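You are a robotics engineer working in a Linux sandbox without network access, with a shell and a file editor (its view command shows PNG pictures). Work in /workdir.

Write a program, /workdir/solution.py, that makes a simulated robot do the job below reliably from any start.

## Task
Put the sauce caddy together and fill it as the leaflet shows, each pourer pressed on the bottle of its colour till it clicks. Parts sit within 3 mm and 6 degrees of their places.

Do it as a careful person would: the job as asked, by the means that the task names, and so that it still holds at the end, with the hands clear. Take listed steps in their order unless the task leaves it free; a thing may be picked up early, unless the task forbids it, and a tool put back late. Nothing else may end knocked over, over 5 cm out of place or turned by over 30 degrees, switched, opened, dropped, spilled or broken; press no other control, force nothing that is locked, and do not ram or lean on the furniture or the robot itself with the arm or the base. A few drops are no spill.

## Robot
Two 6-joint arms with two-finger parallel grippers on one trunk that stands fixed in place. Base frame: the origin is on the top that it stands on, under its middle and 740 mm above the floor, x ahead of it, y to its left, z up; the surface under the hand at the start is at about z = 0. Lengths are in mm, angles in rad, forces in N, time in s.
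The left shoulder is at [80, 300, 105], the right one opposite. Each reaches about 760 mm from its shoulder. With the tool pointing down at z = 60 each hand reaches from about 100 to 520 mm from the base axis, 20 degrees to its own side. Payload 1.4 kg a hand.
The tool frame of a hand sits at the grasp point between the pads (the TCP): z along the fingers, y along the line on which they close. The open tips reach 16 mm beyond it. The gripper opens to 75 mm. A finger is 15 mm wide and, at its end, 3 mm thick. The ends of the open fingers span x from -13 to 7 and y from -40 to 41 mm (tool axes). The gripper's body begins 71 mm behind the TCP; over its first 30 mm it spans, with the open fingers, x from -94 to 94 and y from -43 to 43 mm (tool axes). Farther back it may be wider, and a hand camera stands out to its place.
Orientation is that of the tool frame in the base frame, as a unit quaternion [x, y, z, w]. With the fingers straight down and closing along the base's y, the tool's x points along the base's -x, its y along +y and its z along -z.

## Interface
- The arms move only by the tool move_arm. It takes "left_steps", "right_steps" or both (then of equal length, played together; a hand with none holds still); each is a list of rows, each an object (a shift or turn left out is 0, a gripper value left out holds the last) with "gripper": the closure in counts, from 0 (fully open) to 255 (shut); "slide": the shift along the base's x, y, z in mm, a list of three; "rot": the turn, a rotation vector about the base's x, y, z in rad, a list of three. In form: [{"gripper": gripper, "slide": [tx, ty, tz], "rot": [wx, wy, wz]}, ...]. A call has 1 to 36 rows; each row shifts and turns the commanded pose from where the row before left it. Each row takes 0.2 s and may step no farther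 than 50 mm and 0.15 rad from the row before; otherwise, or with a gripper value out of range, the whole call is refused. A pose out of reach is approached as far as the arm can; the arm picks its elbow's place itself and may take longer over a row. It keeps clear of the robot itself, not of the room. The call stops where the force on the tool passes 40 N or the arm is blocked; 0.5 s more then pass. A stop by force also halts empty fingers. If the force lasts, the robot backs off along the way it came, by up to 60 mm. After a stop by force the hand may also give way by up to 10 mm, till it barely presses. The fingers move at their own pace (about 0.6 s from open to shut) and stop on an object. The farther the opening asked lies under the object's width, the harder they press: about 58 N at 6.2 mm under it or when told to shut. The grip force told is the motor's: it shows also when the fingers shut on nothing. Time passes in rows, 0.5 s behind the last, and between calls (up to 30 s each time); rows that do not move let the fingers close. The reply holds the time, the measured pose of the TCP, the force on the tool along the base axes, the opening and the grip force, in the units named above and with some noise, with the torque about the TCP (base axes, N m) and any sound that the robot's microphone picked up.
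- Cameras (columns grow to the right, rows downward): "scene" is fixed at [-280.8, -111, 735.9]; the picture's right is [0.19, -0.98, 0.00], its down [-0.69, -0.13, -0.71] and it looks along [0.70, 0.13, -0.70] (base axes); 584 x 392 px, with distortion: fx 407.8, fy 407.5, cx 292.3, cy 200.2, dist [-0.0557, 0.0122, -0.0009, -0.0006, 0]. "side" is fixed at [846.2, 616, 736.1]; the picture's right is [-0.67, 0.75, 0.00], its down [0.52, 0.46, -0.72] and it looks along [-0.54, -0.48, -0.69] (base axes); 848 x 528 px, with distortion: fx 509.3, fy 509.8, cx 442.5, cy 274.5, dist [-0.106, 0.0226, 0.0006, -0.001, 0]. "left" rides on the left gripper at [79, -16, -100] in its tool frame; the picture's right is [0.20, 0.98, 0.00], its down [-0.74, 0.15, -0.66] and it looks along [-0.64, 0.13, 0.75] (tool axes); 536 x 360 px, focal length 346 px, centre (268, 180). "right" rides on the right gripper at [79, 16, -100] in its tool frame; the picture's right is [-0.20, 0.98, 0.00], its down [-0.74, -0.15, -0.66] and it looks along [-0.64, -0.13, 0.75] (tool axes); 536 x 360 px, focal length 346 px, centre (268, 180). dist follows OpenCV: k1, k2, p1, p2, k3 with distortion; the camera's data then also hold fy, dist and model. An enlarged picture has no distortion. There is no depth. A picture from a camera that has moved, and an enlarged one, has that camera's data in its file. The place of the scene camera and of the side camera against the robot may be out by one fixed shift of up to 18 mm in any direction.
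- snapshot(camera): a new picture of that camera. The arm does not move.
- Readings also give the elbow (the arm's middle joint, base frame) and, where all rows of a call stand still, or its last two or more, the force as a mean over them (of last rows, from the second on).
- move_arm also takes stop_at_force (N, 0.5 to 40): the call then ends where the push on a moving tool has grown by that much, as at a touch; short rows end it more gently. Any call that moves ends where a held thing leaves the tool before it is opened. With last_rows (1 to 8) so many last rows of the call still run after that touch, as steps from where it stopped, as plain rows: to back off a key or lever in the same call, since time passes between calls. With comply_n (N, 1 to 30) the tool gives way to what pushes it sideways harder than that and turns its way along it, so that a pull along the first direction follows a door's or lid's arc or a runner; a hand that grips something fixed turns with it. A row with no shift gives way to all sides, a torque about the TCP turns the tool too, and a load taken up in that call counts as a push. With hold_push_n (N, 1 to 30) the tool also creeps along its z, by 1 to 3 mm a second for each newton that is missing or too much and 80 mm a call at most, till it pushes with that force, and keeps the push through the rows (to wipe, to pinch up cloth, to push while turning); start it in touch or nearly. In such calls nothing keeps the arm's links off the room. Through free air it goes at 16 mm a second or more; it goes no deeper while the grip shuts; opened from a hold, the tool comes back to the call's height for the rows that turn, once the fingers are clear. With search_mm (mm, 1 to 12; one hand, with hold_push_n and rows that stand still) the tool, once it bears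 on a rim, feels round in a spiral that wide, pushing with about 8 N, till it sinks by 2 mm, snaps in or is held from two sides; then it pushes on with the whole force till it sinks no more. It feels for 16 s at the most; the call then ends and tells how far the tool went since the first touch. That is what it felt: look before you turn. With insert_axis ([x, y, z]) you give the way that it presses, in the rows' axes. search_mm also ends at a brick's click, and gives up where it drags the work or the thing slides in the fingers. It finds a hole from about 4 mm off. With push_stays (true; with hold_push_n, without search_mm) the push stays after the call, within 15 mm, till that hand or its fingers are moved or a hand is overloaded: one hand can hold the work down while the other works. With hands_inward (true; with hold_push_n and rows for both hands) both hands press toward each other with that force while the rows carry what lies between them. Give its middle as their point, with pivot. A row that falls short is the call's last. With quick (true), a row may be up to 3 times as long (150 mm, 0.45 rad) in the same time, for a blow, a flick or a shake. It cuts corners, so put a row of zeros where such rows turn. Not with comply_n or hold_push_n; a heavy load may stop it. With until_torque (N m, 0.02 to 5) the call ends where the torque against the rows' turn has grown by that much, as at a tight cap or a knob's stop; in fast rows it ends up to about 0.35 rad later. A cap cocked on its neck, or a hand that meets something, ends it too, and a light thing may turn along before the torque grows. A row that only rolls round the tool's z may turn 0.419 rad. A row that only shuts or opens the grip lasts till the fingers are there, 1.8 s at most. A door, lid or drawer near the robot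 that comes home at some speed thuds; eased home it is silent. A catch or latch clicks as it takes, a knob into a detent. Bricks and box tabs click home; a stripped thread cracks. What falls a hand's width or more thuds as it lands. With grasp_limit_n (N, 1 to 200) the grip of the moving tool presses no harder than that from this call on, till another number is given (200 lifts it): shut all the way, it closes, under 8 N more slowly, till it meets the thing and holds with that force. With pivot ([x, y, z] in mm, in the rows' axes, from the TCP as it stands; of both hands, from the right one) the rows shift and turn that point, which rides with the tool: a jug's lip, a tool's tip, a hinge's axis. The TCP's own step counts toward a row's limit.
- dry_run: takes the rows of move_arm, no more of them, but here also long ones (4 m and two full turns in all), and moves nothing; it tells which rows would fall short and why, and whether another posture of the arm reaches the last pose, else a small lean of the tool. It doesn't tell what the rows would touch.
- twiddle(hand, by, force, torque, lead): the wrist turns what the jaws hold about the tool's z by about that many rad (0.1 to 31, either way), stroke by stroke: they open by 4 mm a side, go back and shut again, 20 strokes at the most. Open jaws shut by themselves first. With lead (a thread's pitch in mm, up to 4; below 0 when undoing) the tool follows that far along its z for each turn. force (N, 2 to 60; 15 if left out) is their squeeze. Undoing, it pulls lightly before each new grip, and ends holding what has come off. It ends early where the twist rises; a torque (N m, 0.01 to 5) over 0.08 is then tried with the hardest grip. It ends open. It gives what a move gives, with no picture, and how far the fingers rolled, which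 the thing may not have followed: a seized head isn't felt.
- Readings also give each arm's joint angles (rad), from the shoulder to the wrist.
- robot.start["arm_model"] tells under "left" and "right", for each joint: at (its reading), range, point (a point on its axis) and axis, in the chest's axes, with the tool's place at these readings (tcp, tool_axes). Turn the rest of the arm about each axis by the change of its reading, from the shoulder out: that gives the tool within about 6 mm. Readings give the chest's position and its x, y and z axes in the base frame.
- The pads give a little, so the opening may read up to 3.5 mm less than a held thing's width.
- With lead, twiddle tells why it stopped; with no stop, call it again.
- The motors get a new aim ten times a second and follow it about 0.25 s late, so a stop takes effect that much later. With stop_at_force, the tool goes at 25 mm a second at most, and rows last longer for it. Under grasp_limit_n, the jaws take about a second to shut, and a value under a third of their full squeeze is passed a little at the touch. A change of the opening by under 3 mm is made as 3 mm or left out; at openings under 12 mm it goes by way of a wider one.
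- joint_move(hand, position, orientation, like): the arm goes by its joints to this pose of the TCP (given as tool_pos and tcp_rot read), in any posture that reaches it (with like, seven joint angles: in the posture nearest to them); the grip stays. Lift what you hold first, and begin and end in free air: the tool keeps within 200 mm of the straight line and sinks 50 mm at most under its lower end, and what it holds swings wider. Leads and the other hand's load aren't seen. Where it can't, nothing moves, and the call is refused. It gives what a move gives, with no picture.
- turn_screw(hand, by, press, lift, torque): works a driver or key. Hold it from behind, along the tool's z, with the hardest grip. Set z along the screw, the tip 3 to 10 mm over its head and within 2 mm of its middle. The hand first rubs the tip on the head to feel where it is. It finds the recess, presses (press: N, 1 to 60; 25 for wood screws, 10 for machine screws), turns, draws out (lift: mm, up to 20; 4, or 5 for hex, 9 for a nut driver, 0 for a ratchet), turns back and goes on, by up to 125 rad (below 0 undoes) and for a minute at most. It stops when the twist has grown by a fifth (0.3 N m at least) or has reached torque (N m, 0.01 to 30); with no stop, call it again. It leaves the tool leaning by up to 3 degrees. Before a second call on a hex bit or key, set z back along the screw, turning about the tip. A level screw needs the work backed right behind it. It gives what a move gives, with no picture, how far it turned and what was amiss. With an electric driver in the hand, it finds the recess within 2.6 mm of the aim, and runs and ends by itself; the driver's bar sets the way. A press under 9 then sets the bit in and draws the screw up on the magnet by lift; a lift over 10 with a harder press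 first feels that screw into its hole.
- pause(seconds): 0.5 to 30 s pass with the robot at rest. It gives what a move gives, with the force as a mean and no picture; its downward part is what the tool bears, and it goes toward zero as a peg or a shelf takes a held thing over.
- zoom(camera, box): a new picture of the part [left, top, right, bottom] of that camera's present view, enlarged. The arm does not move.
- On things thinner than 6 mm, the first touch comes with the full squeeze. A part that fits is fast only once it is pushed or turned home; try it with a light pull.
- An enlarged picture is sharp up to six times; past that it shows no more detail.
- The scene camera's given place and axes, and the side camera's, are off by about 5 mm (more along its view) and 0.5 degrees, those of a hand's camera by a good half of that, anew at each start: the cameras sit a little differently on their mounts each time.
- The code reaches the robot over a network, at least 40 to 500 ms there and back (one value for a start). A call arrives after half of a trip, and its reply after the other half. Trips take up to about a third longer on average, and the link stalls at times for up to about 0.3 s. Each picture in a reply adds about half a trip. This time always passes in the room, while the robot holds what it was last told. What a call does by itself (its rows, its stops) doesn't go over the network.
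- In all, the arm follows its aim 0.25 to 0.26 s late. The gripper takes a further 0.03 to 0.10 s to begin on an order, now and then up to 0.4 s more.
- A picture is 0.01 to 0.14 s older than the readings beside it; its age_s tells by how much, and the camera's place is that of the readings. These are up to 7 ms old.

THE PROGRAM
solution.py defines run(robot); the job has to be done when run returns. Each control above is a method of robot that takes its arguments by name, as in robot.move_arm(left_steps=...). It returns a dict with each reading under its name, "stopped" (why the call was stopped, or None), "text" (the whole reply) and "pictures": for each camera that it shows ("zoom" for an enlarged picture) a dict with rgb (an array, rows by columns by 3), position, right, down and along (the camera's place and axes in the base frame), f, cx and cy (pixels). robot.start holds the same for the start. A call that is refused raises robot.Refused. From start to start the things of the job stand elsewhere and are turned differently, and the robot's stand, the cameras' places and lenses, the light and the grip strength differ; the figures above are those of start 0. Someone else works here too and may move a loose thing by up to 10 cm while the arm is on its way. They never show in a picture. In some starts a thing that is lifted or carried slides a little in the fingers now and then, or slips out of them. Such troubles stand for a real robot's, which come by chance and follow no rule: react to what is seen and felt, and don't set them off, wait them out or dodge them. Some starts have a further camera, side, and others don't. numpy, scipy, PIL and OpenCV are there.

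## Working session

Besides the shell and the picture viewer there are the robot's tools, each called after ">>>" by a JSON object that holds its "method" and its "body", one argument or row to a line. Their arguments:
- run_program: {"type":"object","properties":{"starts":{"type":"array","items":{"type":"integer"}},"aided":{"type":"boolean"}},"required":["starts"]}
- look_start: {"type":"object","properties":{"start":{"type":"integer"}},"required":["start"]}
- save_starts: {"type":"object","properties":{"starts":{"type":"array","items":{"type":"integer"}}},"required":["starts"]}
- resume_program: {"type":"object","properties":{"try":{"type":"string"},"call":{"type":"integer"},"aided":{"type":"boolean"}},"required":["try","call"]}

Start 0 reads:
time: 0.0
left_tool_pos: [398.0, 298.0, 130.7]
left_tcp_rot: [-0.001, 1.0, -0.001, 0.001]
left_force: [0.6, 0.4, -0.1]
left_wrist_torque: [-0.03, 0.02, 0.01]
left_width: 75.1
left_grasp_force: 0.2
left_joint angles: [0.003, 0.435, 0.0, 1.271, 1.435, 1.569, 0.005]
left_elbow: [191.0, 299.2, 345.0]
right_tool_pos: [306.5, -297.9, 130.7]
right_tcp_rot: [0.001, 1.0, 0.002, -0.001]
right_force: [1.0, 0.7, 0.8]
right_wrist_torque: [0.01, 0.02, 0.0]
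right_width: 75.1
right_grasp_force: 0.1
right_joint angles: [0.005, 0.072, 0.0, 1.73, 1.342, 1.567, 0.007]
right_elbow: [99.0, -299.9, 368.2]
chest position: [-0.0, 0.1, 105.0]
chest axes: [[1.0, 0.0, 0.0], [0.0, 1.0, 0.0], [0.0, 0.0, 1.0]]
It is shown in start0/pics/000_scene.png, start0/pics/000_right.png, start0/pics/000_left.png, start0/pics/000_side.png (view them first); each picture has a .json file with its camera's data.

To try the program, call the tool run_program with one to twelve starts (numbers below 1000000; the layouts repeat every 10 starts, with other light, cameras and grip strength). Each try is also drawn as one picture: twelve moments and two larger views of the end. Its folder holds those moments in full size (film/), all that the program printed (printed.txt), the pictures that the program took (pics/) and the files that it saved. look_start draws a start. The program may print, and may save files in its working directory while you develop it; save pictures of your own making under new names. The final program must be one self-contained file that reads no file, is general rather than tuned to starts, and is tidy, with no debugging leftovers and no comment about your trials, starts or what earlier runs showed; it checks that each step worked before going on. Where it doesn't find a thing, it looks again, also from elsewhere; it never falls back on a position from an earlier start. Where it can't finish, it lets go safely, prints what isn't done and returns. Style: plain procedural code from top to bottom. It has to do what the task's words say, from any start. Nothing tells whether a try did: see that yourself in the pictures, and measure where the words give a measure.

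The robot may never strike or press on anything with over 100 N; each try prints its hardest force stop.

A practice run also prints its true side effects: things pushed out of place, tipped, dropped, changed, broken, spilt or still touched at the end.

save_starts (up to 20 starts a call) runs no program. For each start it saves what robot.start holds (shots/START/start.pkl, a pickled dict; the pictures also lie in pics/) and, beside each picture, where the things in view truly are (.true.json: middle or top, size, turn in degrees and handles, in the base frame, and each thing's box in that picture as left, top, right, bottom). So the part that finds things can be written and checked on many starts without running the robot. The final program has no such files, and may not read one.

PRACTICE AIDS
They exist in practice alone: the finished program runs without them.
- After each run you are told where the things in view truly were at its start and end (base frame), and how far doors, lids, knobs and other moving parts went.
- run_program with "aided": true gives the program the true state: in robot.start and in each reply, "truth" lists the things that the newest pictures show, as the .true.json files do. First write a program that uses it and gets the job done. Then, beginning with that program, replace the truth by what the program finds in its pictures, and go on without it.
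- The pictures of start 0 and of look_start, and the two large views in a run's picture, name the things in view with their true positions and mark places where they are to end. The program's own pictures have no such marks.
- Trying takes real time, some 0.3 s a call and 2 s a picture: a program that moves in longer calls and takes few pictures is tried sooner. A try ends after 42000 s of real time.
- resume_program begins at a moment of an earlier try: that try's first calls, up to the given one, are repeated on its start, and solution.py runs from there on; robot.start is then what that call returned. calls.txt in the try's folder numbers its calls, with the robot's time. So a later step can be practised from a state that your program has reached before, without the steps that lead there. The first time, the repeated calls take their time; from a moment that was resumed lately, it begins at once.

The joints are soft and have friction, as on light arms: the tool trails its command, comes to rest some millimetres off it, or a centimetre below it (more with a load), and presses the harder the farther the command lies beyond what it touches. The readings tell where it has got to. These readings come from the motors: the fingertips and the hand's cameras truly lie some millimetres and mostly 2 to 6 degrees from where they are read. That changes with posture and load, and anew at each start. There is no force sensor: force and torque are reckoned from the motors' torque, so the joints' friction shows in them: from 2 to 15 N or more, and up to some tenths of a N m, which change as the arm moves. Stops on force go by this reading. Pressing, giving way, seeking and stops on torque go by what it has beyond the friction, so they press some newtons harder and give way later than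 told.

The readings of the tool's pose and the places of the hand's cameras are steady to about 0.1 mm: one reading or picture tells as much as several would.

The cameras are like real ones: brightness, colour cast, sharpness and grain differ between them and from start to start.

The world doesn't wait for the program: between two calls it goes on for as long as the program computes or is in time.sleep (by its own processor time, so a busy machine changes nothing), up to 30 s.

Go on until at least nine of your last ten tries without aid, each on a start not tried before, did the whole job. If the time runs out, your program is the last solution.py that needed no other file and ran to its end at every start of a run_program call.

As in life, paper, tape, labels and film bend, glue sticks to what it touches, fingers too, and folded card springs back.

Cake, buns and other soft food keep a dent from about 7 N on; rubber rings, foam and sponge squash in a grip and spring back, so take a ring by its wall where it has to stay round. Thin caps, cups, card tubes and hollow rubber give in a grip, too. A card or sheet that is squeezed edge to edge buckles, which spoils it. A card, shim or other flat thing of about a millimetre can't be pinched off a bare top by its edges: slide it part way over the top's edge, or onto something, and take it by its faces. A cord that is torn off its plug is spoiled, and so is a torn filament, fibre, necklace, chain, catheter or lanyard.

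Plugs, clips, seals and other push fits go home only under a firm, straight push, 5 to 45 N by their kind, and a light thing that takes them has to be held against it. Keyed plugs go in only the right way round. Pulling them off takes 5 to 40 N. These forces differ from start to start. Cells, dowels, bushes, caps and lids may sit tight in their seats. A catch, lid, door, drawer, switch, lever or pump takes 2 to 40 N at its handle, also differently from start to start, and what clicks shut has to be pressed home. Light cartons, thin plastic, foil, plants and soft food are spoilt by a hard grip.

```bash
cd /workdir; ls -laR . | head -60; cat start0/pics/*.json; nproc; free -g; python3 -c "import cv2, scipy, numpy; print(cv2.__version__, scipy.__version__, numpy.__version__)"
```

```text
.:
total 16
drwxr-xr-x  4 agent agent 4096 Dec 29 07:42 .
drwxr-xr-x 22 root  root  4096 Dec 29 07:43 ..
drwxr-xr-x  2 agent agent 4096 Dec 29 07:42 pics
drwxr-xr-x  3 agent agent 4096 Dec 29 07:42 start0

./pics:
total 8
drwxr-xr-x 2 agent agent 4096 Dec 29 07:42 .
drwxr-xr-x 4 agent agent 4096 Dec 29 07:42 ..

./start0:
total 12
drwxr-xr-x 3 agent agent 4096 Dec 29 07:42 .
drwxr-xr-x 4 agent agent 4096 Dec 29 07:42 ..
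drwxr-xr-x 2 agent agent 4096 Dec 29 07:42 pics

./start0/pics:
total 1408
drwxr-xr-x 2 agent agent   4096 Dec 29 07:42 .
drwxr-xr-x 3 agent agent   4096 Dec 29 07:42 ..
-rw-r--r-- 1 agent agent    196 Jan  1  1970 000_left.json
-rw-r--r-- 1 agent agent 227974 Jan  1  1970 000_left.png
-rw-r--r-- 1 agent agent    195 Jan  1  1970 000_right.json
-rw-r--r-- 1 agent agent 275504 Jan  1  1970 000_right.png
-rw-r--r-- 1 agent agent    275 Jan  1  1970 000_scene.json
-rw-r--r-- 1 agent agent 330081 Jan  1  1970 000_scene.png
-rw-r--r-- 1 agent agent    270 Jan  1  1970 000_side.json
-rw-r--r-- 1 agent agent 577498 Jan  1  1970 000_side.png
{"position": [319.3, 281.3, 231.5], "right": [-0.2052, 0.9787, -0.0032], "down": [0.7363, 0.1566, 0.6583], "along": [0.6448, 0.1328, -0.7528], "f": 345.5, "cx": 268.0, "cy": 180.0, "age_s": 0.026}{"position": [228.0, -281.0, 230.9], "right": [0.2032, 0.9791, 0.0029], "down": [0.7394, -0.1554, 0.655], "along": [0.6418, -0.131, -0.7556], "f": 345.5, "cx": 268.0, "cy": 180.0, "age_s": 0.024}{"position": [-280.8, -111.0, 735.9], "right": [0.1857, -0.9826, 0.0], "down": [-0.6882, -0.13, -0.7138], "along": [0.7014, 0.1325, -0.7004], "f": 407.8, "cx": 292.3, "cy": 200.2, "fy": 407.5, "dist": [-0.0557, 0.0122, -0.0009, -0.0006, 0], "model": "radial", "age_s": 0.044}{"position": [846.2, 616.0, 736.1], "right": [-0.6662, 0.7458, 0.0], "down": [0.5168, 0.4617, -0.721], "along": [-0.5377, -0.4803, -0.693], "f": 509.3, "cx": 442.5, "cy": 274.5, "fy": 509.8, "dist": [-0.106, 0.0226, 0.0006, -0.001, 0], "model": "radial", "age_s": 0.049}2
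               total        used        free      shared  buff/cache   available
Mem:               3           0           3           0           0           3
Swap:              0           0           0
4.12.0 1.16.1 2.3.5
```

View /workdir/start0/pics/000_scene.png

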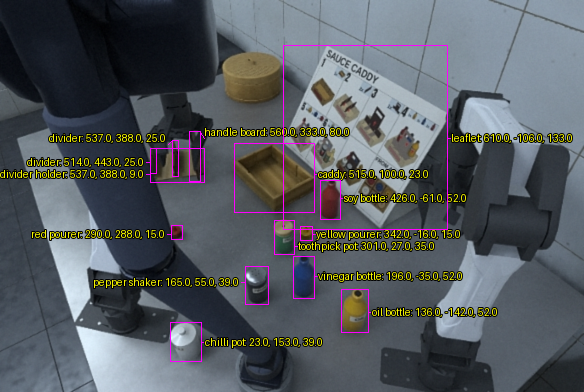

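View /workdir/start0/pics/000_side.png

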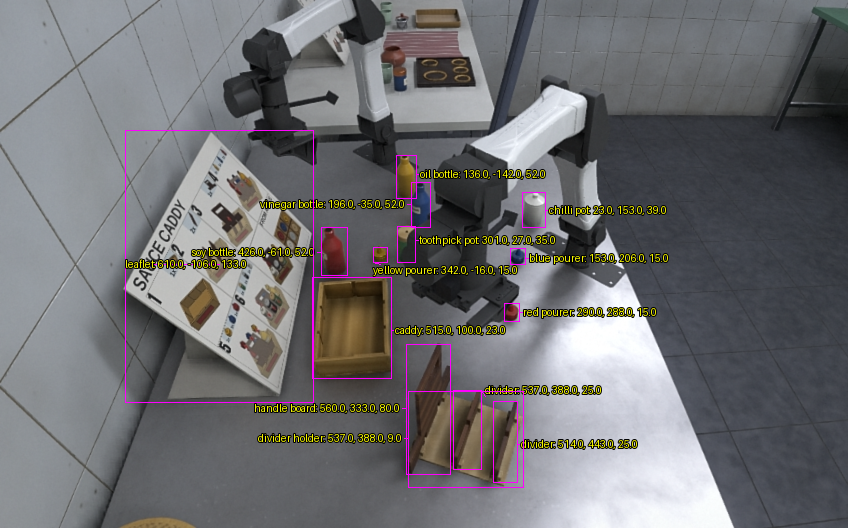

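View /workdir/start0/pics/000_left.png

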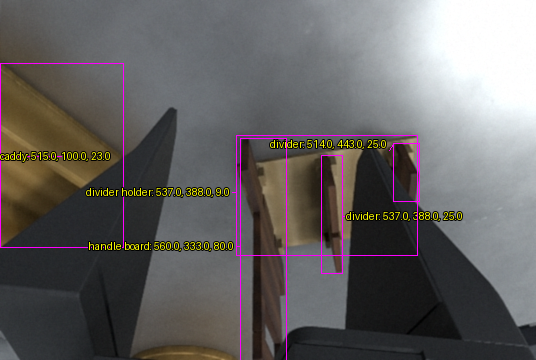

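View /workdir/start0/pics/000_right.png

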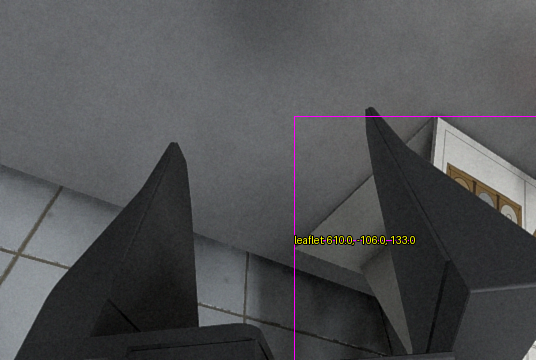

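>>> {"method": "save_starts", "body": {
  "starts": [0,1,2,3,4,5,6,7,8,9,10,11,12,13,14,15,16,17,18,19]
}}

```text
shots/0: start.pkl, pics/000_scene.true.json, pics/000_right.true.json, pics/000_left.true.json, pics/000_side.true.json
shots/1: start.pkl, pics/000_scene.true.json, pics/000_right.true.json, pics/000_left.true.json, pics/000_side.true.json
shots/2: start.pkl, pics/000_scene.true.json, pics/000_right.true.json, pics/000_left.true.json, pics/000_side.true.json
shots/3: start.pkl, pics/000_scene.true.json, pics/000_right.true.json, pics/000_left.true.json, pics/000_side.true.json
shots/4: start.pkl, pics/000_scene.true.json, pics/000_right.true.json, pics/000_left.true.json, pics/000_side.true.json
shots/5: start.pkl, pics/000_scene.true.json, pics/000_right.true.json, pics/000_left.true.json, pics/000_side.true.json
shots/6: start.pkl, pics/000_scene.true.json, pics/000_right.true.json, pics/000_left.true.json, pics/000_side.true.json
shots/7: start.pkl, pics/000_scene.true.json, pics/000_right.true.json, pics/000_left.true.json, pics/000_side.true.json
shots/8: start.pkl, pics/000_scene.true.json, pics/000_right.true.json, pics/000_left.true.json, pics/000_side.true.json
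shots/9: start.pkl, pics/000_scene.true.json, pics/000_right.true.json, pics/000_left.true.json, pics/000_side.true.json
shots/10: start.pkl, pics/000_scene.true.json, pics/000_right.true.json, pics/000_left.true.json, pics/000_side.true.json
shots/11: start.pkl, pics/000_scene.true.json, pics/000_right.true.json, pics/000_left.true.json, pics/000_side.true.json
shots/12: start.pkl, pics/000_scene.true.json, pics/000_right.true.json, pics/000_left.true.json, pics/000_side.true.json
shots/13: start.pkl, pics/000_scene.true.json, pics/000_right.true.json, pics/000_left.true.json, pics/000_side.true.json
shots/14: start.pkl, pics/000_scene.true.json, pics/000_right.true.json, pics/000_left.true.json, pics/000_side.true.json
shots/15: start.pkl, pics/000_scene.true.json, pics/000_right.true.json, pics/000_left.true.json, pics/000_side.true.json
shots/16: start.pkl, pics/000_scene.true.json, pics/000_right.true.json, pics/000_left.true.json, pics/000_side.true.json
shots/17: start.pkl, pics/000_scene.true.json, pics/000_right.true.json, pics/000_left.true.json, pics/000_side.true.json
shots/18: start.pkl, pics/000_scene.true.json, pics/000_right.true.json, pics/000_left.true.json, pics/000_side.true.json
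shots/19: start.pkl, pics/000_scene.true.json, pics/000_right.true.json, pics/000_left.true.json, pics/000_side.true.json
```

>>> {"method": "look_start", "body": {
  "start": 1
}}

```text
time: 0.0
left_tool_pos: [398.9, 297.6, 120.4]
left_tcp_rot: [-0.001, 1.0, -0.003, 0.003]
left_force: [-1.3, 0.0, 0.5]
left_wrist_torque: [-0.02, -0.02, 0.0]
left_width: 74.9
left_grasp_force: 0.1
left_joint angles: [0.003, 0.429, 0.0, 1.318, 1.389, 1.566, 0.007]
left_elbow: [190.1, 299.0, 344.8]
right_tool_pos: [388.4, -219.5, 130.8]
right_tcp_rot: [-0.002, 1.0, 0.002, 0.001]
right_force: [-1.2, 0.6, 0.0]
right_wrist_torque: [0.02, 0.03, 0.04]
right_width: 74.9
right_grasp_force: 0.2
right_joint angles: [0.211, 0.429, 0.0, 1.279, 1.433, 1.569, 0.209]
right_elbow: [187.0, -273.0, 344.9]
chest position: [-0.1, -0.0, 105.0]
chest axes: [[1.0, 0.0, 0.0], [0.0, 1.0, 0.0], [0.0, 0.0, 1.0]]
pictures: runs/002_start1/pics/000_scene.png, runs/002_start1/pics/000_right.png, runs/002_start1/pics/000_left.png, runs/002_start1/pics/000_side.png
```

```bash
cd /workdir; ls shots/0 shots/0/pics; for f in shots/0/pics/*.true.json; do echo $f; cat $f; echo; done; python3 -c "
import pickle
d=pickle.load(open('shots/0/start.pkl','rb'))
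for k,v in d.items():
    if k=='pictures':
        for c,p in v.items(): print(c,{a:(b if a!='rgb' else b.shape) for a,b in p.items()})
    else: print(k,':',v)
"
```

```text
shots/0:
pics
start.pkl

shots/0/pics:
000_left.json
000_left.png
000_left.true.json
000_right.json
000_right.png
000_right.true.json
000_scene.json
000_scene.png
000_scene.true.json
000_side.json
000_side.png
000_side.true.json
shots/0/pics/000_left.true.json
{"time_s": 0.0, "things": [{"name": "caddy", "centre": [515.0, 100.0, 23.0], "size": [187.0, 129.0, 46.0], "yaw": 48.0, "tilt": 0, "foot_top_z": [0.0, 46.0], "box": [0, 63, 123, 247]}, {"name": "divider", "centre": [514.0, 443.0, 25.0], "size": [118.0, 6.0, 40.0], "yaw": -157.0, "tilt": 0, "foot_top_z": [5.0, 45.0], "box": [393, 143, 419, 201]}, {"name": "divider", "centre": [537.0, 388.0, 25.0], "size": [118.0, 6.0, 40.0], "yaw": -157.0, "tilt": 0, "foot_top_z": [5.0, 45.0], "box": [321, 155, 342, 273]}, {"name": "handle board", "centre": [560.0, 333.0, 80.0], "size": [176.0, 6.0, 150.0], "yaw": -157.0, "tilt": 0, "foot_top_z": [5.0, 155.0], "box": [240, 138, 286, 360]}, {"name": "soy bottle", "centre": [426.0, -61.0, 52.0], "size": [44.0, 44.0, 103.0], "yaw": 59.0, "tilt": 0, "foot_top_z": [0.0, 103.0]}, {"name": "vinegar bottle", "centre": [196.0, -35.0, 52.0], "size": [44.0, 44.0, 103.0], "yaw": 80.0, "tilt": 0, "foot_top_z": [0.0, 103.0]}, {"name": "oil bottle", "centre": [136.0, -142.0, 52.0], "size": [44.0, 44.0, 103.0], "yaw": -58.0, "tilt": 0, "foot_top_z": [0.0, 103.0]}, {"name": "chilli pot", "centre": [23.0, 153.0, 39.0], "size": [45.0, 45.0, 78.0], "yaw": -118.0, "tilt": 0, "foot_top_z": [0.0, 78.0]}, {"name": "pepper shaker", "centre": [165.0, 55.0, 39.0], "size": [44.0, 44.0, 78.0], "yaw": -43.0, "tilt": 0, "foot_top_z": [0.0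, 78.0]}, {"name": "toothpick pot", "centre": [301.0, 27.0, 35.0], "size": [44.0, 44.0, 70.0], "yaw": -32.0, "tilt": 0, "foot_top_z": [0.0, 70.0]}, {"name": "red pourer", "centre": [290.0, 288.0, 15.0], "size": [29.0, 29.0, 30.0], "yaw": -61.0, "tilt": 0, "foot_top_z": [0.0, 30.0]}, {"name": "blue pourer", "centre": [153.0, 206.0, 15.0], "size": [29.0, 29.0, 30.0], "yaw": -45.0, "tilt": 0, "foot_top_z": [0.0, 30.0]}, {"name": "yellow pourer", "centre": [342.0, -16.0, 15.0], "size": [29.0, 29.0, 30.0], "yaw": -40.0, "tilt": 0, "foot_top_z": [0.0, 30.0]}, {"name": "divider holder", "centre": [537.0, 388.0, 9.0], "size": [120.0, 150.0, 17.0], "yaw": -157.0, "tilt": 0, "foot_top_z": [0.0, 17.0], "box": [236, 135, 417, 255]}, {"name": "leaflet", "centre": [610.0, -106.0, 133.0], "size": [420.0, 193.0, 265.0], "yaw": -135.0, "tilt": 0, "foot_top_z": [0.0, 265.0]}]}
shots/0/pics/000_right.true.json
{"time_s": 0.0, "things": [{"name": "caddy", "centre": [515.0, 100.0, 23.0], "size": [187.0, 129.0, 46.0], "yaw": 48.0, "tilt": 0, "foot_top_z": [0.0, 46.0]}, {"name": "divider", "centre": [514.0, 443.0, 25.0], "size": [118.0, 6.0, 40.0], "yaw": -157.0, "tilt": 0, "foot_top_z": [5.0, 45.0]}, {"name": "divider", "centre": [537.0, 388.0, 25.0], "size": [118.0, 6.0, 40.0], "yaw": -157.0, "tilt": 0, "foot_top_z": [5.0, 45.0]}, {"name": "handle board", "centre": [560.0, 333.0, 80.0], "size": [176.0, 6.0, 150.0], "yaw": -157.0, "tilt": 0, "foot_top_z": [5.0, 155.0]}, {"name": "soy bottle", "centre": [426.0, -61.0, 52.0], "size": [44.0, 44.0, 103.0], "yaw": 59.0, "tilt": 0, "foot_top_z": [0.0, 103.0]}, {"name": "vinegar bottle", "centre": [196.0, -35.0, 52.0], "size": [44.0, 44.0, 103.0], "yaw": 80.0, "tilt": 0, "foot_top_z": [0.0, 103.0]}, {"name": "oil bottle", "centre": [136.0, -142.0, 52.0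], "size": [44.0, 44.0, 103.0], "yaw": -58.0, "tilt": 0, "foot_top_z": [0.0, 103.0]}, {"name": "chilli pot", "centre": [23.0, 153.0, 39.0], "size": [45.0, 45.0, 78.0], "yaw": -118.0, "tilt": 0, "foot_top_z": [0.0, 78.0]}, {"name": "pepper shaker", "centre": [165.0, 55.0, 39.0], "size": [44.0, 44.0, 78.0], "yaw": -43.0, "tilt": 0, "foot_top_z": [0.0, 78.0]}, {"name": "toothpick pot", "centre": [301.0, 27.0, 35.0], "size": [44.0, 44.0, 70.0], "yaw": -32.0, "tilt": 0, "foot_top_z": [0.0, 70.0]}, {"name": "red pourer", "centre": [290.0, 288.0, 15.0], "size": [29.0, 29.0, 30.0], "yaw": -61.0, "tilt": 0, "foot_top_z": [0.0, 30.0]}, {"name": "blue pourer", "centre": [153.0, 206.0, 15.0], "size": [29.0, 29.0, 30.0], "yaw": -45.0, "tilt": 0, "foot_top_z": [0.0, 30.0]}, {"name": "yellow pourer", "centre": [342.0, -16.0, 15.0], "size": [29.0, 29.0, 30.0], "yaw": -40.0, "tilt": 0, "foot_top_z": [0.0, 30.0]}, {"name": "divider holder", "centre": [537.0, 388.0, 9.0], "size": [120.0, 150.0, 17.0], "yaw": -157.0, "tilt": 0, "foot_top_z": [0.0, 17.0]}, {"name": "leaflet", "centre": [610.0, -106.0, 133.0], "size": [420.0, 193.0, 265.0], "yaw": -135.0, "tilt": 0, "foot_top_z": [0.0, 265.0], "box": [294, 116, 536, 360]}]}
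shots/0/pics/000_scene.true.json
{"time_s": 0.0, "things": [{"name": "caddy", "centre": [515.0, 100.0, 23.0], "size": [187.0, 129.0, 46.0], "yaw": 48.0, "tilt": 0, "foot_top_z": [0.0, 46.0], "box": [234, 143, 314, 212]}, {"name": "divider", "centre": [514.0, 443.0, 25.0], "size": [118.0, 6.0, 40.0], "yaw": -157.0, "tilt": 0, "foot_top_z": [5.0, 45.0], "box": [150, 148, 156, 173]}, {"name": "divider", "centre": [537.0, 388.0, 25.0], "size": [118.0, 6.0, 40.0], "yaw": -157.0, "tilt": 0, "foot_top_z": [5.0, 45.0], "box": [172, 140, 178, 176]}, {"name": "handle board", "centre": [560.0, 333.0, 80.0], "size": [176.0, 6.0, 150.0], "yaw": -157.0, "tilt": 0, "foot_top_z": [5.0, 155.0], "box": [189, 131, 200, 181]}, {"name": "soy bottle", "centre": [426.0, -61.0, 52.0], "size": [44.0, 44.0, 103.0], "yaw": 59.0, "tilt": 0, "foot_top_z": [0.0, 103.0], "box": [320, 180, 340, 219]}, {"name": "vinegar bottle", "centre": [196.0, -35.0, 52.0], "size": [44.0, 44.0, 103.0], "yaw": 80.0, "tilt": 0, "foot_top_z": [0.0, 103.0], "box": [293, 256, 314, 298]}, {"name": "oil bottle", "centre": [136.0, -142.0, 52.0], "size": [44.0, 44.0, 103.0], "yaw": -58.0, "tilt": 0, "foot_top_z": [0.0, 103.0], "box": [341, 289, 368, 332]}, {"name": "chilli pot", "centre": [23.0, 153.0, 39.0], "size": [45.0, 45.0, 78.0], "yaw": -118.0, "tilt": 0, "foot_top_z": [0.0, 78.0], "box": [170, 322, 201, 361]}, {"name": "pepper shaker", "centre": [165.0, 55.0, 39.0], "size": [44.0, 44.0, 78.0], "yaw": -43.0, "tilt": 0, "foot_top_z": [0.0, 78.0], "box": [245, 266, 268, 304]}, {"name": "toothpick pot", "centre": [301.0, 27.0, 35.0], "size": [44.0, 44.0, 70.0], "yaw": -32.0, "tilt": 0, "foot_top_z": [0.0, 70.0], "box": [274, 220, 294, 254]}, {"name": "red pourer", "centre": [290.0, 288.0, 15.0], "size": [29.0, 29.0, 30.0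], "yaw": -61.0, "tilt": 0, "foot_top_z": [0.0, 30.0], "box": [171, 225, 182, 239]}, {"name": "blue pourer", "centre": [153.0, 206.0, 15.0], "size": [29.0, 29.0, 30.0], "yaw": -45.0, "tilt": 0, "foot_top_z": [0.0, 30.0]}, {"name": "yellow pourer", "centre": [342.0, -16.0, 15.0], "size": [29.0, 29.0, 30.0], "yaw": -40.0, "tilt": 0, "foot_top_z": [0.0, 30.0], "box": [300, 226, 312, 240]}, {"name": "divider holder", "centre": [537.0, 388.0, 9.0], "size": [120.0, 150.0, 17.0], "yaw": -157.0, "tilt": 0, "foot_top_z": [0.0, 17.0], "box": [150, 148, 204, 182]}, {"name": "leaflet", "centre": [610.0, -106.0, 133.0], "size": [420.0, 193.0, 265.0], "yaw": -135.0, "tilt": 0, "foot_top_z": [0.0, 265.0], "box": [283, 45, 447, 229]}]}
shots/0/pics/000_side.true.json
{"time_s": 0.0, "things": [{"name": "caddy", "centre": [515.0, 100.0, 23.0], "size": [187.0, 129.0, 46.0], "yaw": 48.0, "tilt": 0, "foot_top_z": [0.0, 46.0], "box": [312, 277, 391, 378]}, {"name": "divider", "centre": [514.0, 443.0, 25.0], "size": [118.0, 6.0, 40.0], "yaw": -157.0, "tilt": 0, "foot_top_z": [5.0, 45.0], "box": [493, 401, 517, 482]}, {"name": "divider", "centre": [537.0, 388.0, 25.0], "size": [118.0, 6.0, 40.0], "yaw": -157.0, "tilt": 0, "foot_top_z": [5.0, 45.0], "box": [453, 390, 481, 469]}, {"name": "handle board", "centre": [560.0, 333.0, 80.0], "size": [176.0, 6.0, 150.0], "yaw": -157.0, "tilt": 0, "foot_top_z": [5.0, 155.0], "box": [406, 344, 450, 474]}, {"name": "soy bottle", "centre": [426.0, -61.0, 52.0], "size": [44.0, 44.0, 103.0], "yaw": 59.0, "tilt": 0, "foot_top_z": [0.0, 103.0], "box": [321, 227, 347, 275]}, {"name": "vinegar bottle", "centre": [196.0, -35.0, 52.0], "size": [44.0, 44.0, 103.0], "yaw": 80.0, "tilt": 0, "foot_top_z": [0.0, 103.0], "box": [411, 182, 430, 227]}, {"name": "oil bottle",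 "centre": [136.0, -142.0, 52.0], "size": [44.0, 44.0, 103.0], "yaw": -58.0, "tilt": 0, "foot_top_z": [0.0, 103.0], "box": [396, 155, 416, 198]}, {"name": "chilli pot", "centre": [23.0, 153.0, 39.0], "size": [45.0, 45.0, 78.0], "yaw": -118.0, "tilt": 0, "foot_top_z": [0.0, 78.0], "box": [522, 192, 545, 227]}, {"name": "pepper shaker", "centre": [165.0, 55.0, 39.0], "size": [44.0, 44.0, 78.0], "yaw": -43.0, "tilt": 0, "foot_top_z": [0.0, 78.0]}, {"name": "toothpick pot", "centre": [301.0, 27.0, 35.0], "size": [44.0, 44.0, 70.0], "yaw": -32.0, "tilt": 0, "foot_top_z": [0.0, 70.0], "box": [397, 226, 415, 262]}, {"name": "red pourer", "centre": [290.0, 288.0, 15.0], "size": [29.0, 29.0, 30.0], "yaw": -61.0, "tilt": 0, "foot_top_z": [0.0, 30.0], "box": [504, 303, 519, 321]}, {"name": "blue pourer", "centre": [153.0, 206.0, 15.0], "size": [29.0, 29.0, 30.0], "yaw": -45.0, "tilt": 0, "foot_top_z": [0.0, 30.0], "box": [510, 248, 525, 264]}, {"name": "yellow pourer", "centre": [342.0, -16.0, 15.0], "size": [29.0, 29.0, 30.0], "yaw": -40.0, "tilt": 0, "foot_top_z": [0.0, 30.0], "box": [373, 247, 387, 262]}, {"name": "divider holder", "centre": [537.0, 388.0, 9.0], "size": [120.0, 150.0, 17.0], "yaw": -157.0, "tilt": 0, "foot_top_z": [0.0, 17.0], "box": [408, 391, 523, 487]}, {"name": "leaflet", "centre": [610.0, -106.0, 133.0], "size": [420.0, 193.0, 265.0], "yaw": -135.0, "tilt": 0, "foot_top_z": [0.0, 265.0], "box": [125, 130, 313, 402]}]}
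stopped : None
text : time: 0.0
left_tool_pos: [398.0, 298.0, 130.7]
left_tcp_rot: [-0.001, 1.0, -0.001, 0.001]
left_force: [0.6, 0.4, -0.1]
left_wrist_torque: [-0.03, 0.02, 0.01]
left_width: 75.1
left_grasp_force: 0.2
left_joint angles: [0.003, 0.435, 0.0, 1.271, 1.435, 1.569, 0.005]
left_elbow: [191.0, 299.2, 345.0]
right_tool_pos: [306.5, -297.9, 130.7]
right_tcp_rot: [0.001, 1.0, 0.002, -0.001]
right_force: [1.0, 0.7, 0.8]
right_wrist_torque: [0.01, 0.02, 0.0]
right_width: 75.1
right_grasp_force: 0.1
right_joint angles: [0.005, 0.072, 0.0, 1.73, 1.342, 1.567, 0.007]
right_elbow: [99.0, -299.9, 368.2]
chest position: [-0.0, 0.1, 105.0]
chest axes: [[1.0, 0.0, 0.0], [0.0, 1.0, 0.0], [0.0, 0.0, 1.0]]
time : 0.0
left_tool_pos : [398.0, 298.0, 130.7]
left_tcp_rot : [-0.001, 1.0, -0.001, 0.001]
left_force : [0.6, 0.4, -0.1]
left_wrist_torque : [-0.03, 0.02, 0.01]
left_width : 75.1
left_grasp_force : 0.2
left_joint angles : [0.003, 0.435, 0.0, 1.271, 1.435, 1.569, 0.005]
left_elbow : [191.0, 299.2, 345.0]
right_tool_pos : [306.5, -297.9, 130.7]
right_tcp_rot : [0.001, 1.0, 0.002, -0.001]
right_force : [1.0, 0.7, 0.8]
right_wrist_torque : [0.01, 0.02, 0.0]
right_width : 75.1
right_grasp_force : 0.1
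right_joint angles : [0.005, 0.072, 0.0, 1.73, 1.342, 1.567, 0.007]
right_elbow : [99.0, -299.9, 368.2]
chest position : [-0.0, 0.1, 105.0]
chest axes : [[1.0, 0.0, 0.0], [0.0, 1.0, 0.0], [0.0, 0.0, 1.0]]
scene {'position': array([-280.8, -111. ,  735.9]), 'right': array([ 0.1857, -0.9826,  0.    ]), 'down': array([-0.6882, -0.13  , -0.7138]), 'along': array([ 0.7014,  0.1325, -0.7004]), 'f': 407.8, 'cx': 292.3, 'cy': 200.2, 'fy': 407.5, 'dist': array([-0.0557,  0.0122, -0.0009, -0.0006,  0.    ]), 'model': 'radial', 'age_s': 0.044, 'rgb': (392, 584, 3)}
right {'position': array([ 228. , -281. ,  230.9]), 'right': array([0.2032, 0.9791, 0.0029]), 'down': array([ 0.7394, -0.1554,  0.655 ]), 'along': array([ 0.6418, -0.131 , -0.7556]), 'f': 345.5, 'cx': 268.0, 'cy': 180.0, 'age_s': 0.024, 'rgb': (360, 536, 3)}
left {'position': array([319.3, 281.3, 231.5]), 'right': array([-0.2052,  0.9787, -0.0032]), 'down': array([0.7363, 0.1566, 0.6583]), 'along': array([ 0.6448,  0.1328, -0.7528]), 'f': 345.5, 'cx': 268.0, 'cy': 180.0, 'age_s': 0.026, 'rgb': (360, 536, 3)}
side {'position': array([846.2, 616. , 736.1]), 'right': array([-0.6662,  0.7458,  0.    ]), 'down': array([ 0.5168,  0.4617, -0.721 ]), 'along': array([-0.5377, -0.4803, -0.693 ]), 'f': 509.3, 'cx': 442.5, 'cy': 274.5, 'fy': 509.8, 'dist': array([-0.106 ,  0.0226,  0.0006, -0.001 ,  0.    ]), 'model': 'radial', 'age_s': 0.049, 'rgb': (528, 848, 3)}
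arm_model : {'left': {'at': [0.00384, 0.43389, 0.0, 1.27112, 1.43518, 1.56835, 0.00576], 'range': [[-2.58309, 3.01942], [-1.53589, 2.05949], [0.0, 0.0], [0.03491, 3.05433], [-1.53589, 1.53589], [0.03491, 3.10669], [-2.05949, 2.05949]], 'point': [[60.0, 300.0, -40.9], [80.0, 299.9, 0.0], [80.0, 299.9, 0.0], [191.0, 299.5, 239.6], [441.8, 298.5, 266.3], [481.4, 298.4, 192.3], [442.0, 298.4, 157.0]], 'axis': [[0.0, 0.0, -1.0], [0.0039, 1.0, 0.0], [0.0, 0.0, 0.0], [0.0039, 1.0, 0.0], [0.0039, 1.0, 0.0], [1.0, -0.0039, 0.0015], [-0.0015, 0.0024, 1.0]], 'slides': [False, False, False, False, False, False, False], 'tcp': [398.2, 298.0, 25.9], 'tool_axes': [[-1.0, -0.0018, -0.0015], [-0.0018, 1.0, -0.0024], [0.0015, -0.0024, -1.0]]}, 'right': {'at': [0.00541, 0.07086, 0.0, 1.73032, 1.34286, 1.56748, 0.00628], 'range': [[-2.58309, 3.01942], [-1.53589, 2.05949], [0.0, 0.0], [0.03491, 3.05433], [-1.53589, 1.53589], [0.03491, 3.10669], [-2.05949, 2.05949]], 'point': [[60.0, -300.0, -40.9], [80.0, -299.9, 0.0], [80.0, -299.9, 0.0], [98.7, -299.8, 263.4], [350.9, -298.4, 265.8], [390.2, -298.2, 191.7], [350.7, -298.3, 156.5]], 'axis': [[0.0, 0.0, 1.0], [-0.0054, 1.0, 0.0], [0.0, 0.0, 0.0], [-0.0054, 1.0, 0.0], [-0.0054, 1.0, 0.0], [-1.0, -0.0054, 0.0026], [-0.0026, 0.0032, -1.0]], 'slides': [False, False, False, False, False, False, False], 'tcp': [306.3, -297.9, 25.6], 'tool_axes': [[-1.0, 0.0009, 0.0026], [0.0009, 1.0, 0.0032], [-0.0026, 0.0032, -1.0]]}}
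```

View /workdir/runs/002_start1/pics/000_scene.png

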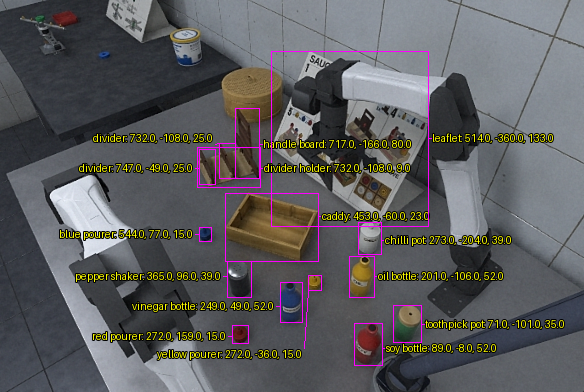

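View /workdir/runs/002_start1/pics/000_side.png

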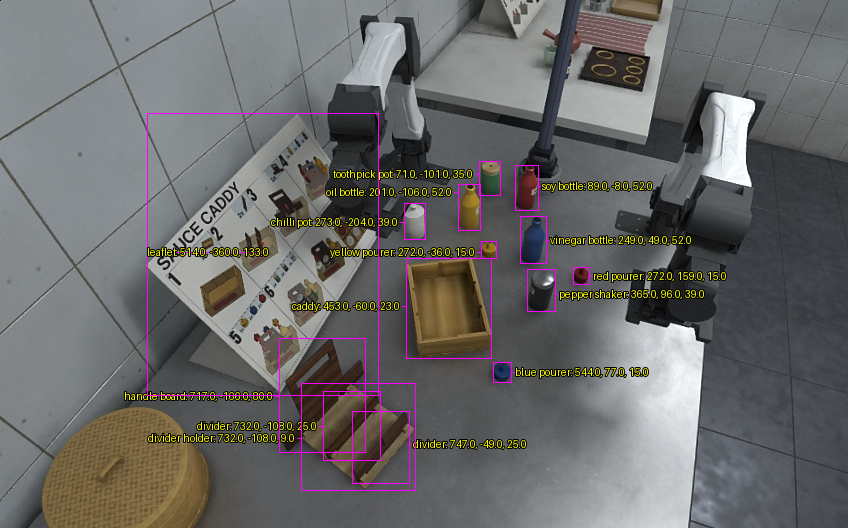

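```bash
cd /workdir; cat > tab.py <<'E'
import json,pickle,sys
for s in range(20):
    t=json.load(open(f'shots/{s}/pics/000_scene.true.json'))['things']
    d=pickle.load(open(f'shots/{s}/start.pkl','rb'))
    print('==',s,list(d['pictures']),d['left_tool_pos'],d['right_tool_pos'],d['pictures']['scene']['position'], d['pictures'].get('side',{}).get('position'), d['pictures']['scene']['rgb'].shape, d['pictures']['left']['rgb'].shape, d['pictures']['left']['f'])
    print('   '+'; '.join(f"{x['name']} {x['centre'][0]:.0f},{x['centre'][1]:.0f},{x['centre'][2]:.0f} y{x['yaw']:.0f}"+(f" {x['size']}" if s<1 or x['name'] in('caddy','leaflet') else '') for x in t))
E
python3 tab.py
python3 - <<'E'
import cv2,numpy as np
for k in range(2):
    ims=[cv2.resize(cv2.imread(f'/workdir/shots/{s}/pics/000_scene.png'),(584,392)) for s in range(k*10,k*10+10)]
    ims+= [np.zeros_like(ims[0])]*2
    cv2.imwrite(f'/workdir/m{k}.png',np.vstack([np.hstack(ims[i:i+3]) for i in range(0,12,3)]))
E
```

```text
== 0 ['scene', 'right', 'left', 'side'] [398.0, 298.0, 130.7] [306.5, -297.9, 130.7] [-280.8 -111.   735.9] [846.2 616.  736.1] (392, 584, 3) (360, 536, 3) 345.5
   caddy 515,100,23 y48 [187.0, 129.0, 46.0]; divider 514,443,25 y-157 [118.0, 6.0, 40.0]; divider 537,388,25 y-157 [118.0, 6.0, 40.0]; handle board 560,333,80 y-157 [176.0, 6.0, 150.0]; soy bottle 426,-61,52 y59 [44.0, 44.0, 103.0]; vinegar bottle 196,-35,52 y80 [44.0, 44.0, 103.0]; oil bottle 136,-142,52 y-58 [44.0, 44.0, 103.0]; chilli pot 23,153,39 y-118 [45.0, 45.0, 78.0]; pepper shaker 165,55,39 y-43 [44.0, 44.0, 78.0]; toothpick pot 301,27,35 y-32 [44.0, 44.0, 70.0]; red pourer 290,288,15 y-61 [29.0, 29.0, 30.0]; blue pourer 153,206,15 y-45 [29.0, 29.0, 30.0]; yellow pourer 342,-16,15 y-40 [29.0, 29.0, 30.0]; divider holder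 537,388,9 y-157 [120.0, 150.0, 17.0]; leaflet 610,-106,133 y-135 [420.0, 193.0, 265.0]
== 1 ['scene', 'right', 'left', 'side'] [398.9, 297.6, 120.4] [388.4, -219.5, 130.8] [-105.3  334.4  792.7] [1024.6  160.   792.1] (392, 584, 3) (360, 536, 3) 345.5
   caddy 453,-60,23 y30 [187.0, 129.0, 46.0]; divider 747,-49,25 y166; divider 732,-108,25 y166; handle board 717,-166,80 y166; soy bottle 89,-8,52 y-177; vinegar bottle 249,49,52 y-118; oil bottle 201,-106,52 y-159; chilli pot 273,-204,39 y-128; pepper shaker 365,96,39 y12; toothpick pot 71,-101,35 y-26; red pourer 272,159,15 y152; blue pourer 544,77,15 y118; yellow pourer 272,-36,15 y123; leaflet 514,-360,133 y-178 [420.0, 193.0, 265.0]; divider holder 732,-108,9 y166
== 2 ['scene', 'right', 'left', 'side'] [167.9, 536.0, 129.1] [307.4, -298.0, 130.6] [559.9 778.8 896.6] [ 913.5 1550.3 1024. ] (392, 584, 3) (360, 536, 3) 345.5
   caddy 334,119,23 y121 [187.0, 129.0, 46.0]; divider 508,488,25 y-153; divider 535,435,25 y-153; handle board 562,381,80 y-153; soy bottle 436,13,52 y124; vinegar bottle 53,-70,52 y-40; oil bottle 455,277,52 y172; chilli pot 246,28,39 y139; pepper shaker 178,-92,39 y116; toothpick pot 255,328,35 y64; red pourer 158,-10,15 y-81; blue pourer 348,323,15 y151; yellow pourer 351,-93,15 y53; leaflet 567,-70,133 y-137 [420.0, 193.0, 265.0]; divider holder 535,435,9 y-153
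== 3 ['scene', 'right', 'left', 'side'] [397.8, 298.0, 136.6] [388.0, -219.4, 131.0] [1037.9  374.   621.8] [-119.7  414.3  778.1] (392, 584, 3) (360, 536, 3) 345.5
   caddy 437,26,23 y-89 [187.0, 129.0, 46.0]; divider 715,93,25 y166; divider 701,34,25 y166; handle board 686,-24,80 y166; soy bottle 306,-21,52 y30; vinegar bottle 316,73,52 y111; oil bottle 211,-113,52 y-89; chilli pot 384,201,39 y-35; pepper shaker 232,119,39 y-113; toothpick pot 21,-151,35 y-124; red pourer 1,92,15 y-65; blue pourer 160,131,15 y91; yellow pourer 185,4,15 y-152; leaflet 354,-351,133 y-174 [420.0, 193.0, 265.0]; divider holder 701,34,9 y166
== 4 ['scene', 'right', 'left', 'side'] [396.8, 297.9, 133.9] [397.3, -298.0, 131.5] [747.8 360.6 910.1] [-144.4  293.8  865.4] (392, 584, 3) (360, 536, 3) 345.5
   caddy 404,-106,23 y50 [187.0, 129.0, 46.0]; divider 637,119,25 y176; divider 633,59,25 y176; handle board 629,-1,80 y176; soy bottle 28,104,52 y-68; vinegar bottle 242,-210,52 y-19; oil bottle 213,-121,52 y-84; chilli pot 190,15,39 y32; pepper shaker 46,-101,39 y-23; toothpick pot 347,115,35 y-76; red pourer 258,86,15 y-36; blue pourer 179,78,15 y-166; yellow pourer 489,119,15 y116; leaflet 521,-377,133 y-176 [420.0, 193.0, 265.0]; divider holder 633,59,9 y176
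== 5 ['scene', 'right', 'left', 'side'] [399.6, 297.6, 113.9] [387.6, -219.6, 131.0] [772.3 392.5 819.6] [-271.8  296.9 1090.7] (392, 584, 3) (360, 536, 3) 345.5
   caddy 428,27,23 y-177 [187.0, 129.0, 46.0]; divider 640,167,25 y-158; divider 662,112,25 y-158; handle board 685,56,80 y-158; soy bottle 289,-153,52 y-91; vinegar bottle 190,-256,52 y95; oil bottle 201,-113,52 y130; chilli pot 235,41,39 y-162; pepper shaker 88,87,39 y-136; toothpick pot 283,-57,35 y-60; blue pourer 410,210,15 y-11; yellow pourer 204,-50,15 y98; leaflet 567,-286,133 y-172 [420.0, 193.0, 265.0]; divider holder 662,112,9 y-158
== 6 ['scene', 'right', 'left', 'side'] [400.0, 298.1, 112.4] [397.8, -297.9, 130.9] [ 279.8  326.  1407.5] [880.1 880.7 401.1] (392, 584, 3) (360, 536, 3) 345.5
   caddy 455,135,23 y41 [187.0, 129.0, 46.0]; divider 491,481,25 y-146; divider 525,431,25 y-146; handle board 558,381,80 y-146; soy bottle 146,165,52 y-23; vinegar bottle 348,-230,52 y59; oil bottle 172,-4,52 y85; chilli pot 211,58,39 y53; pepper shaker 380,323,39 y126; toothpick pot 455,-185,35 y93; red pourer 66,147,15 y-40; blue pourer 345,28,15 y-77; yellow pourer 420,-123,15 y139; divider holder 525,431,9 y-146; leaflet 689,-2,133 y-143 [420.0, 193.0, 265.0]
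== 7 ['scene', 'right', 'left', 'side'] [398.3, 297.9, 131.3] [299.4, -242.2, 130.8] [1004.8  134.9  813.1] [1392.6  648.9 1331.6] (392, 584, 3) (360, 536, 3) 345.5
   caddy 401,-17,23 y173 [187.0, 129.0, 46.0]; divider 725,81,25 y173; divider 717,22,25 y173; handle board 710,-38,80 y173; soy bottle 575,-59,52 y-152; vinegar bottle -64,-125,52 y-42; oil bottle 348,111,52 y15; chilli pot 181,-169,39 y-90; pepper shaker 117,-83,39 y-52; toothpick pot 204,13,35 y-160; red pourer 53,99,15 y154; blue pourer 371,-143,15 y-154; yellow pourer 357,223,15 y-7; leaflet 428,-353,133 y178 [420.0, 193.0, 265.0]; divider holder 717,22,9 y173
== 8 ['scene', 'right', 'left', 'side'] [397.8, 297.7, 131.3] [307.2, -298.1, 130.4] [-340.3 -177.3  742.1] [ 944.1 1042.3  947. ] (392, 584, 3) (360, 536, 3) 345.5
   caddy 293,331,23 y-14 [187.0, 129.0, 46.0]; divider 566,444,25 y-139; divider 605,399,25 y-139; handle board 645,354,80 y-139; soy bottle 185,-228,52 y48; vinegar bottle 400,-38,52 y-152; oil bottle 390,84,52 y-141; chilli pot 241,0,39 y52; pepper shaker 446,29,39 y134; toothpick pot 470,131,35 y-105; red pourer 170,98,15 y-116; blue pourer 345,-130,15 y115; yellow pourer 268,137,15 y103; divider holder 605,399,9 y-139; leaflet 584,-125,133 y-136 [420.0, 193.0, 265.0]
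== 9 ['scene', 'right', 'left', 'side'] [398.4, 297.7, 125.4] [398.0, -297.8, 130.7] [-430.2  404.7 1081.2] [850.8 213.3 821.9] (392, 584, 3) (360, 536, 3) 345.5
   caddy 360,129,23 y-56 [187.0, 129.0, 46.0]; divider 573,-75,25 y172; divider 564,-134,25 y172; handle board 556,-194,80 y172; soy bottle 247,-195,52 y-156; vinegar bottle 65,-136,52 y-40; oil bottle 261,-118,52 y24; chilli pot -17,-217,39 y-143; pepper shaker 161,-56,39 y-10; toothpick pot 359,-107,35 y80; red pourer 190,109,15 y178; blue pourer 143,215,15 y-14; yellow pourer 294,-56,15 y6; leaflet 352,-403,133 y177 [420.0, 193.0, 265.0]; divider holder 564,-134,9 y172
== 10 ['scene', 'right', 'left', 'side'] [398.3, 298.0, 130.9] [306.7, -297.9, 130.6] [-286.8 -130.3  719.1] [-944.1 -402.8  999.8] (392, 584, 3) (360, 536, 3) 345.5
   caddy 515,100,23 y48 [187.0, 129.0, 46.0]; divider 514,443,25 y-157; divider 537,388,25 y-157; handle board 560,333,80 y-157; soy bottle 426,-61,52 y59; vinegar bottle 196,-35,52 y80; oil bottle 136,-142,52 y-58; chilli pot 23,153,39 y-118; pepper shaker 165,55,39 y-43; toothpick pot 301,27,35 y-32; red pourer 290,288,15 y-61; blue pourer 153,206,15 y-45; yellow pourer 342,-16,15 y-40; divider holder 537,388,9 y-157; leaflet 610,-106,133 y-135 [420.0, 193.0, 265.0]
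== 11 ['scene', 'right', 'left', 'side'] [399.4, 297.5, 120.3] [388.6, -219.5, 131.1] [-128.6  294.9  791.5] [-606.9  540.2 1314.4] (392, 584, 3) (360, 536, 3) 345.5
   caddy 453,-60,23 y30 [187.0, 129.0, 46.0]; divider 747,-49,25 y166; divider 732,-108,25 y166; handle board 717,-166,80 y166; soy bottle 89,-8,52 y-177; vinegar bottle 249,49,52 y-118; oil bottle 201,-106,52 y-159; chilli pot 273,-204,39 y-128; pepper shaker 365,96,39 y12; toothpick pot 71,-101,35 y-26; red pourer 272,159,15 y152; blue pourer 544,77,15 y118; yellow pourer 272,-36,15 y123; leaflet 514,-360,133 y-178 [420.0, 193.0, 265.0]; divider holder 732,-108,9 y166
== 12 ['scene', 'right', 'left', 'side'] [167.7, 535.8, 129.0] [307.2, -297.9, 130.6] [ 759.6 1175.4  918.2] [-183.7 -226.4  868.7] (392, 584, 3) (360, 536, 3) 345.5
   caddy 334,119,23 y121 [187.0, 129.0, 46.0]; divider 508,488,25 y-153; divider 535,435,25 y-153; handle board 562,381,80 y-153; soy bottle 436,13,52 y124; vinegar bottle 53,-70,52 y-40; oil bottle 455,277,52 y172; chilli pot 246,28,39 y139; pepper shaker 178,-92,39 y116; toothpick pot 255,328,35 y64; red pourer 158,-10,15 y-81; blue pourer 348,323,15 y151; yellow pourer 351,-93,15 y53; leaflet 567,-70,133 y-137 [420.0, 193.0, 265.0]; divider holder 535,435,9 y-153
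== 13 ['scene', 'right', 'left', 'side'] [398.1, 297.9, 136.5] [387.7, -219.5, 131.0] [899.4 399.7 765.7] [-677.   171.5  777.9] (392, 584, 3) (360, 536, 3) 345.5
   caddy 437,26,23 y-89 [187.0, 129.0, 46.0]; divider 715,93,25 y166; divider 701,34,25 y166; handle board 686,-24,80 y166; soy bottle 306,-21,52 y30; vinegar bottle 316,73,52 y111; oil bottle 211,-113,52 y-89; chilli pot 384,201,39 y-35; pepper shaker 232,119,39 y-113; toothpick pot 21,-151,35 y-124; red pourer 1,92,15 y-65; blue pourer 160,131,15 y91; yellow pourer 185,4,15 y-152; leaflet 354,-351,133 y-174 [420.0, 193.0, 265.0]; divider holder 701,34,9 y166
== 14 ['scene', 'right', 'left', 'side'] [397.1, 297.6, 133.8] [397.4, -297.7, 131.8] [936.1 146.7 846.4] [1261.8  638.  1406.6] (392, 584, 3) (360, 536, 3) 345.5
   caddy 404,-106,23 y50 [187.0, 129.0, 46.0]; divider 637,119,25 y176; divider 633,59,25 y176; handle board 629,-1,80 y176; soy bottle 28,104,52 y-68; vinegar bottle 242,-210,52 y-19; oil bottle 213,-121,52 y-84; chilli pot 190,15,39 y32; pepper shaker 46,-101,39 y-23; toothpick pot 347,115,35 y-76; red pourer 258,86,15 y-36; blue pourer 179,78,15 y-166; yellow pourer 489,119,15 y116; leaflet 521,-377,133 y-176 [420.0, 193.0, 265.0]; divider holder 633,59,9 y176
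== 15 ['scene', 'right', 'left', 'side'] [399.8, 297.7, 114.0] [387.5, -219.7, 130.9] [1073.9  274.   591.5] [-233.7  313.1  591.3] (392, 584, 3) (360, 536, 3) 345.5
   caddy 428,27,23 y-177 [187.0, 129.0, 46.0]; divider 640,167,25 y-158; divider 662,112,25 y-158; handle board 685,56,80 y-158; soy bottle 289,-153,52 y-91; vinegar bottle 190,-256,52 y95; oil bottle 201,-113,52 y130; chilli pot 235,41,39 y-162; pepper shaker 88,87,39 y-136; toothpick pot 283,-57,35 y-60; red pourer 316,301,15 y126; blue pourer 410,210,15 y-11; yellow pourer 204,-50,15 y98; leaflet 567,-286,133 y-172 [420.0, 193.0, 265.0]; divider holder 662,112,9 y-158
== 16 ['scene', 'right', 'left', 'side'] [399.4, 298.0, 112.3] [397.6, -297.8, 130.9] [-570.7  154.4 1495.7] [ 938.4 1422.2 1085.1] (392, 584, 3) (360, 536, 3) 345.5
   caddy 455,135,23 y41 [187.0, 129.0, 46.0]; divider 491,481,25 y-146; divider 525,431,25 y-146; handle board 558,381,80 y-146; soy bottle 146,165,52 y-23; vinegar bottle 348,-230,52 y59; oil bottle 172,-4,52 y85; chilli pot 211,58,39 y53; pepper shaker 380,323,39 y126; toothpick pot 455,-185,35 y93; red pourer 66,147,15 y-40; blue pourer 345,28,15 y-77; yellow pourer 420,-123,15 y139; divider holder 525,431,9 y-146; leaflet 689,-2,133 y-143 [420.0, 193.0, 265.0]
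== 17 ['scene', 'right', 'left', 'side'] [398.2, 297.7, 131.4] [299.4, -241.9, 130.6] [909.1 154.5 897.5] [-202.   168.7  898.5] (392, 584, 3) (360, 536, 3) 345.5
   caddy 401,-17,23 y173 [187.0, 129.0, 46.0]; divider 725,81,25 y173; divider 717,22,25 y173; handle board 710,-38,80 y173; soy bottle 575,-59,52 y-152; vinegar bottle -64,-125,52 y-42; oil bottle 348,111,52 y15; chilli pot 181,-169,39 y-90; pepper shaker 117,-83,39 y-52; toothpick pot 204,13,35 y-160; red pourer 53,99,15 y154; blue pourer 371,-143,15 y-154; yellow pourer 357,223,15 y-7; leaflet 428,-353,133 y178 [420.0, 193.0, 265.0]; divider holder 717,22,9 y173
== 18 ['scene', 'right', 'left', 'side'] [398.2, 297.8, 131.2] [307.1, -298.1, 130.4] [985.5 388.6 824.2] [ 274.5  358.6 1117.5] (392, 584, 3) (360, 536, 3) 345.5
   caddy 293,331,23 y-14 [187.0, 129.0, 46.0]; divider 566,444,25 y-139; divider 605,399,25 y-139; handle board 645,354,80 y-139; soy bottle 185,-228,52 y48; vinegar bottle 400,-38,52 y-152; oil bottle 390,84,52 y-141; chilli pot 241,0,39 y52; pepper shaker 446,29,39 y134; toothpick pot 470,131,35 y-105; red pourer 170,98,15 y-116; blue pourer 345,-130,15 y115; yellow pourer 268,137,15 y103; divider holder 605,399,9 y-139; leaflet 584,-125,133 y-136 [420.0, 193.0, 265.0]
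== 19 ['scene', 'right', 'left', 'side'] [398.5, 297.7, 125.5] [397.9, -297.7, 130.8] [-342.6  404.7 1146.1] [806.9 169.4 868.2] (392, 584, 3) (360, 536, 3) 345.5
   caddy 360,129,23 y-56 [187.0, 129.0, 46.0]; divider 573,-75,25 y172; divider 564,-134,25 y172; handle board 556,-194,80 y172; soy bottle 247,-195,52 y-156; vinegar bottle 65,-136,52 y-40; oil bottle 261,-118,52 y24; chilli pot -17,-217,39 y-143; pepper shaker 161,-56,39 y-10; toothpick pot 359,-107,35 y80; red pourer 190,109,15 y178; blue pourer 143,215,15 y-14; yellow pourer 294,-56,15 y6; leaflet 352,-403,133 y177 [420.0, 193.0, 265.0]; divider holder 564,-134,9 y172
```

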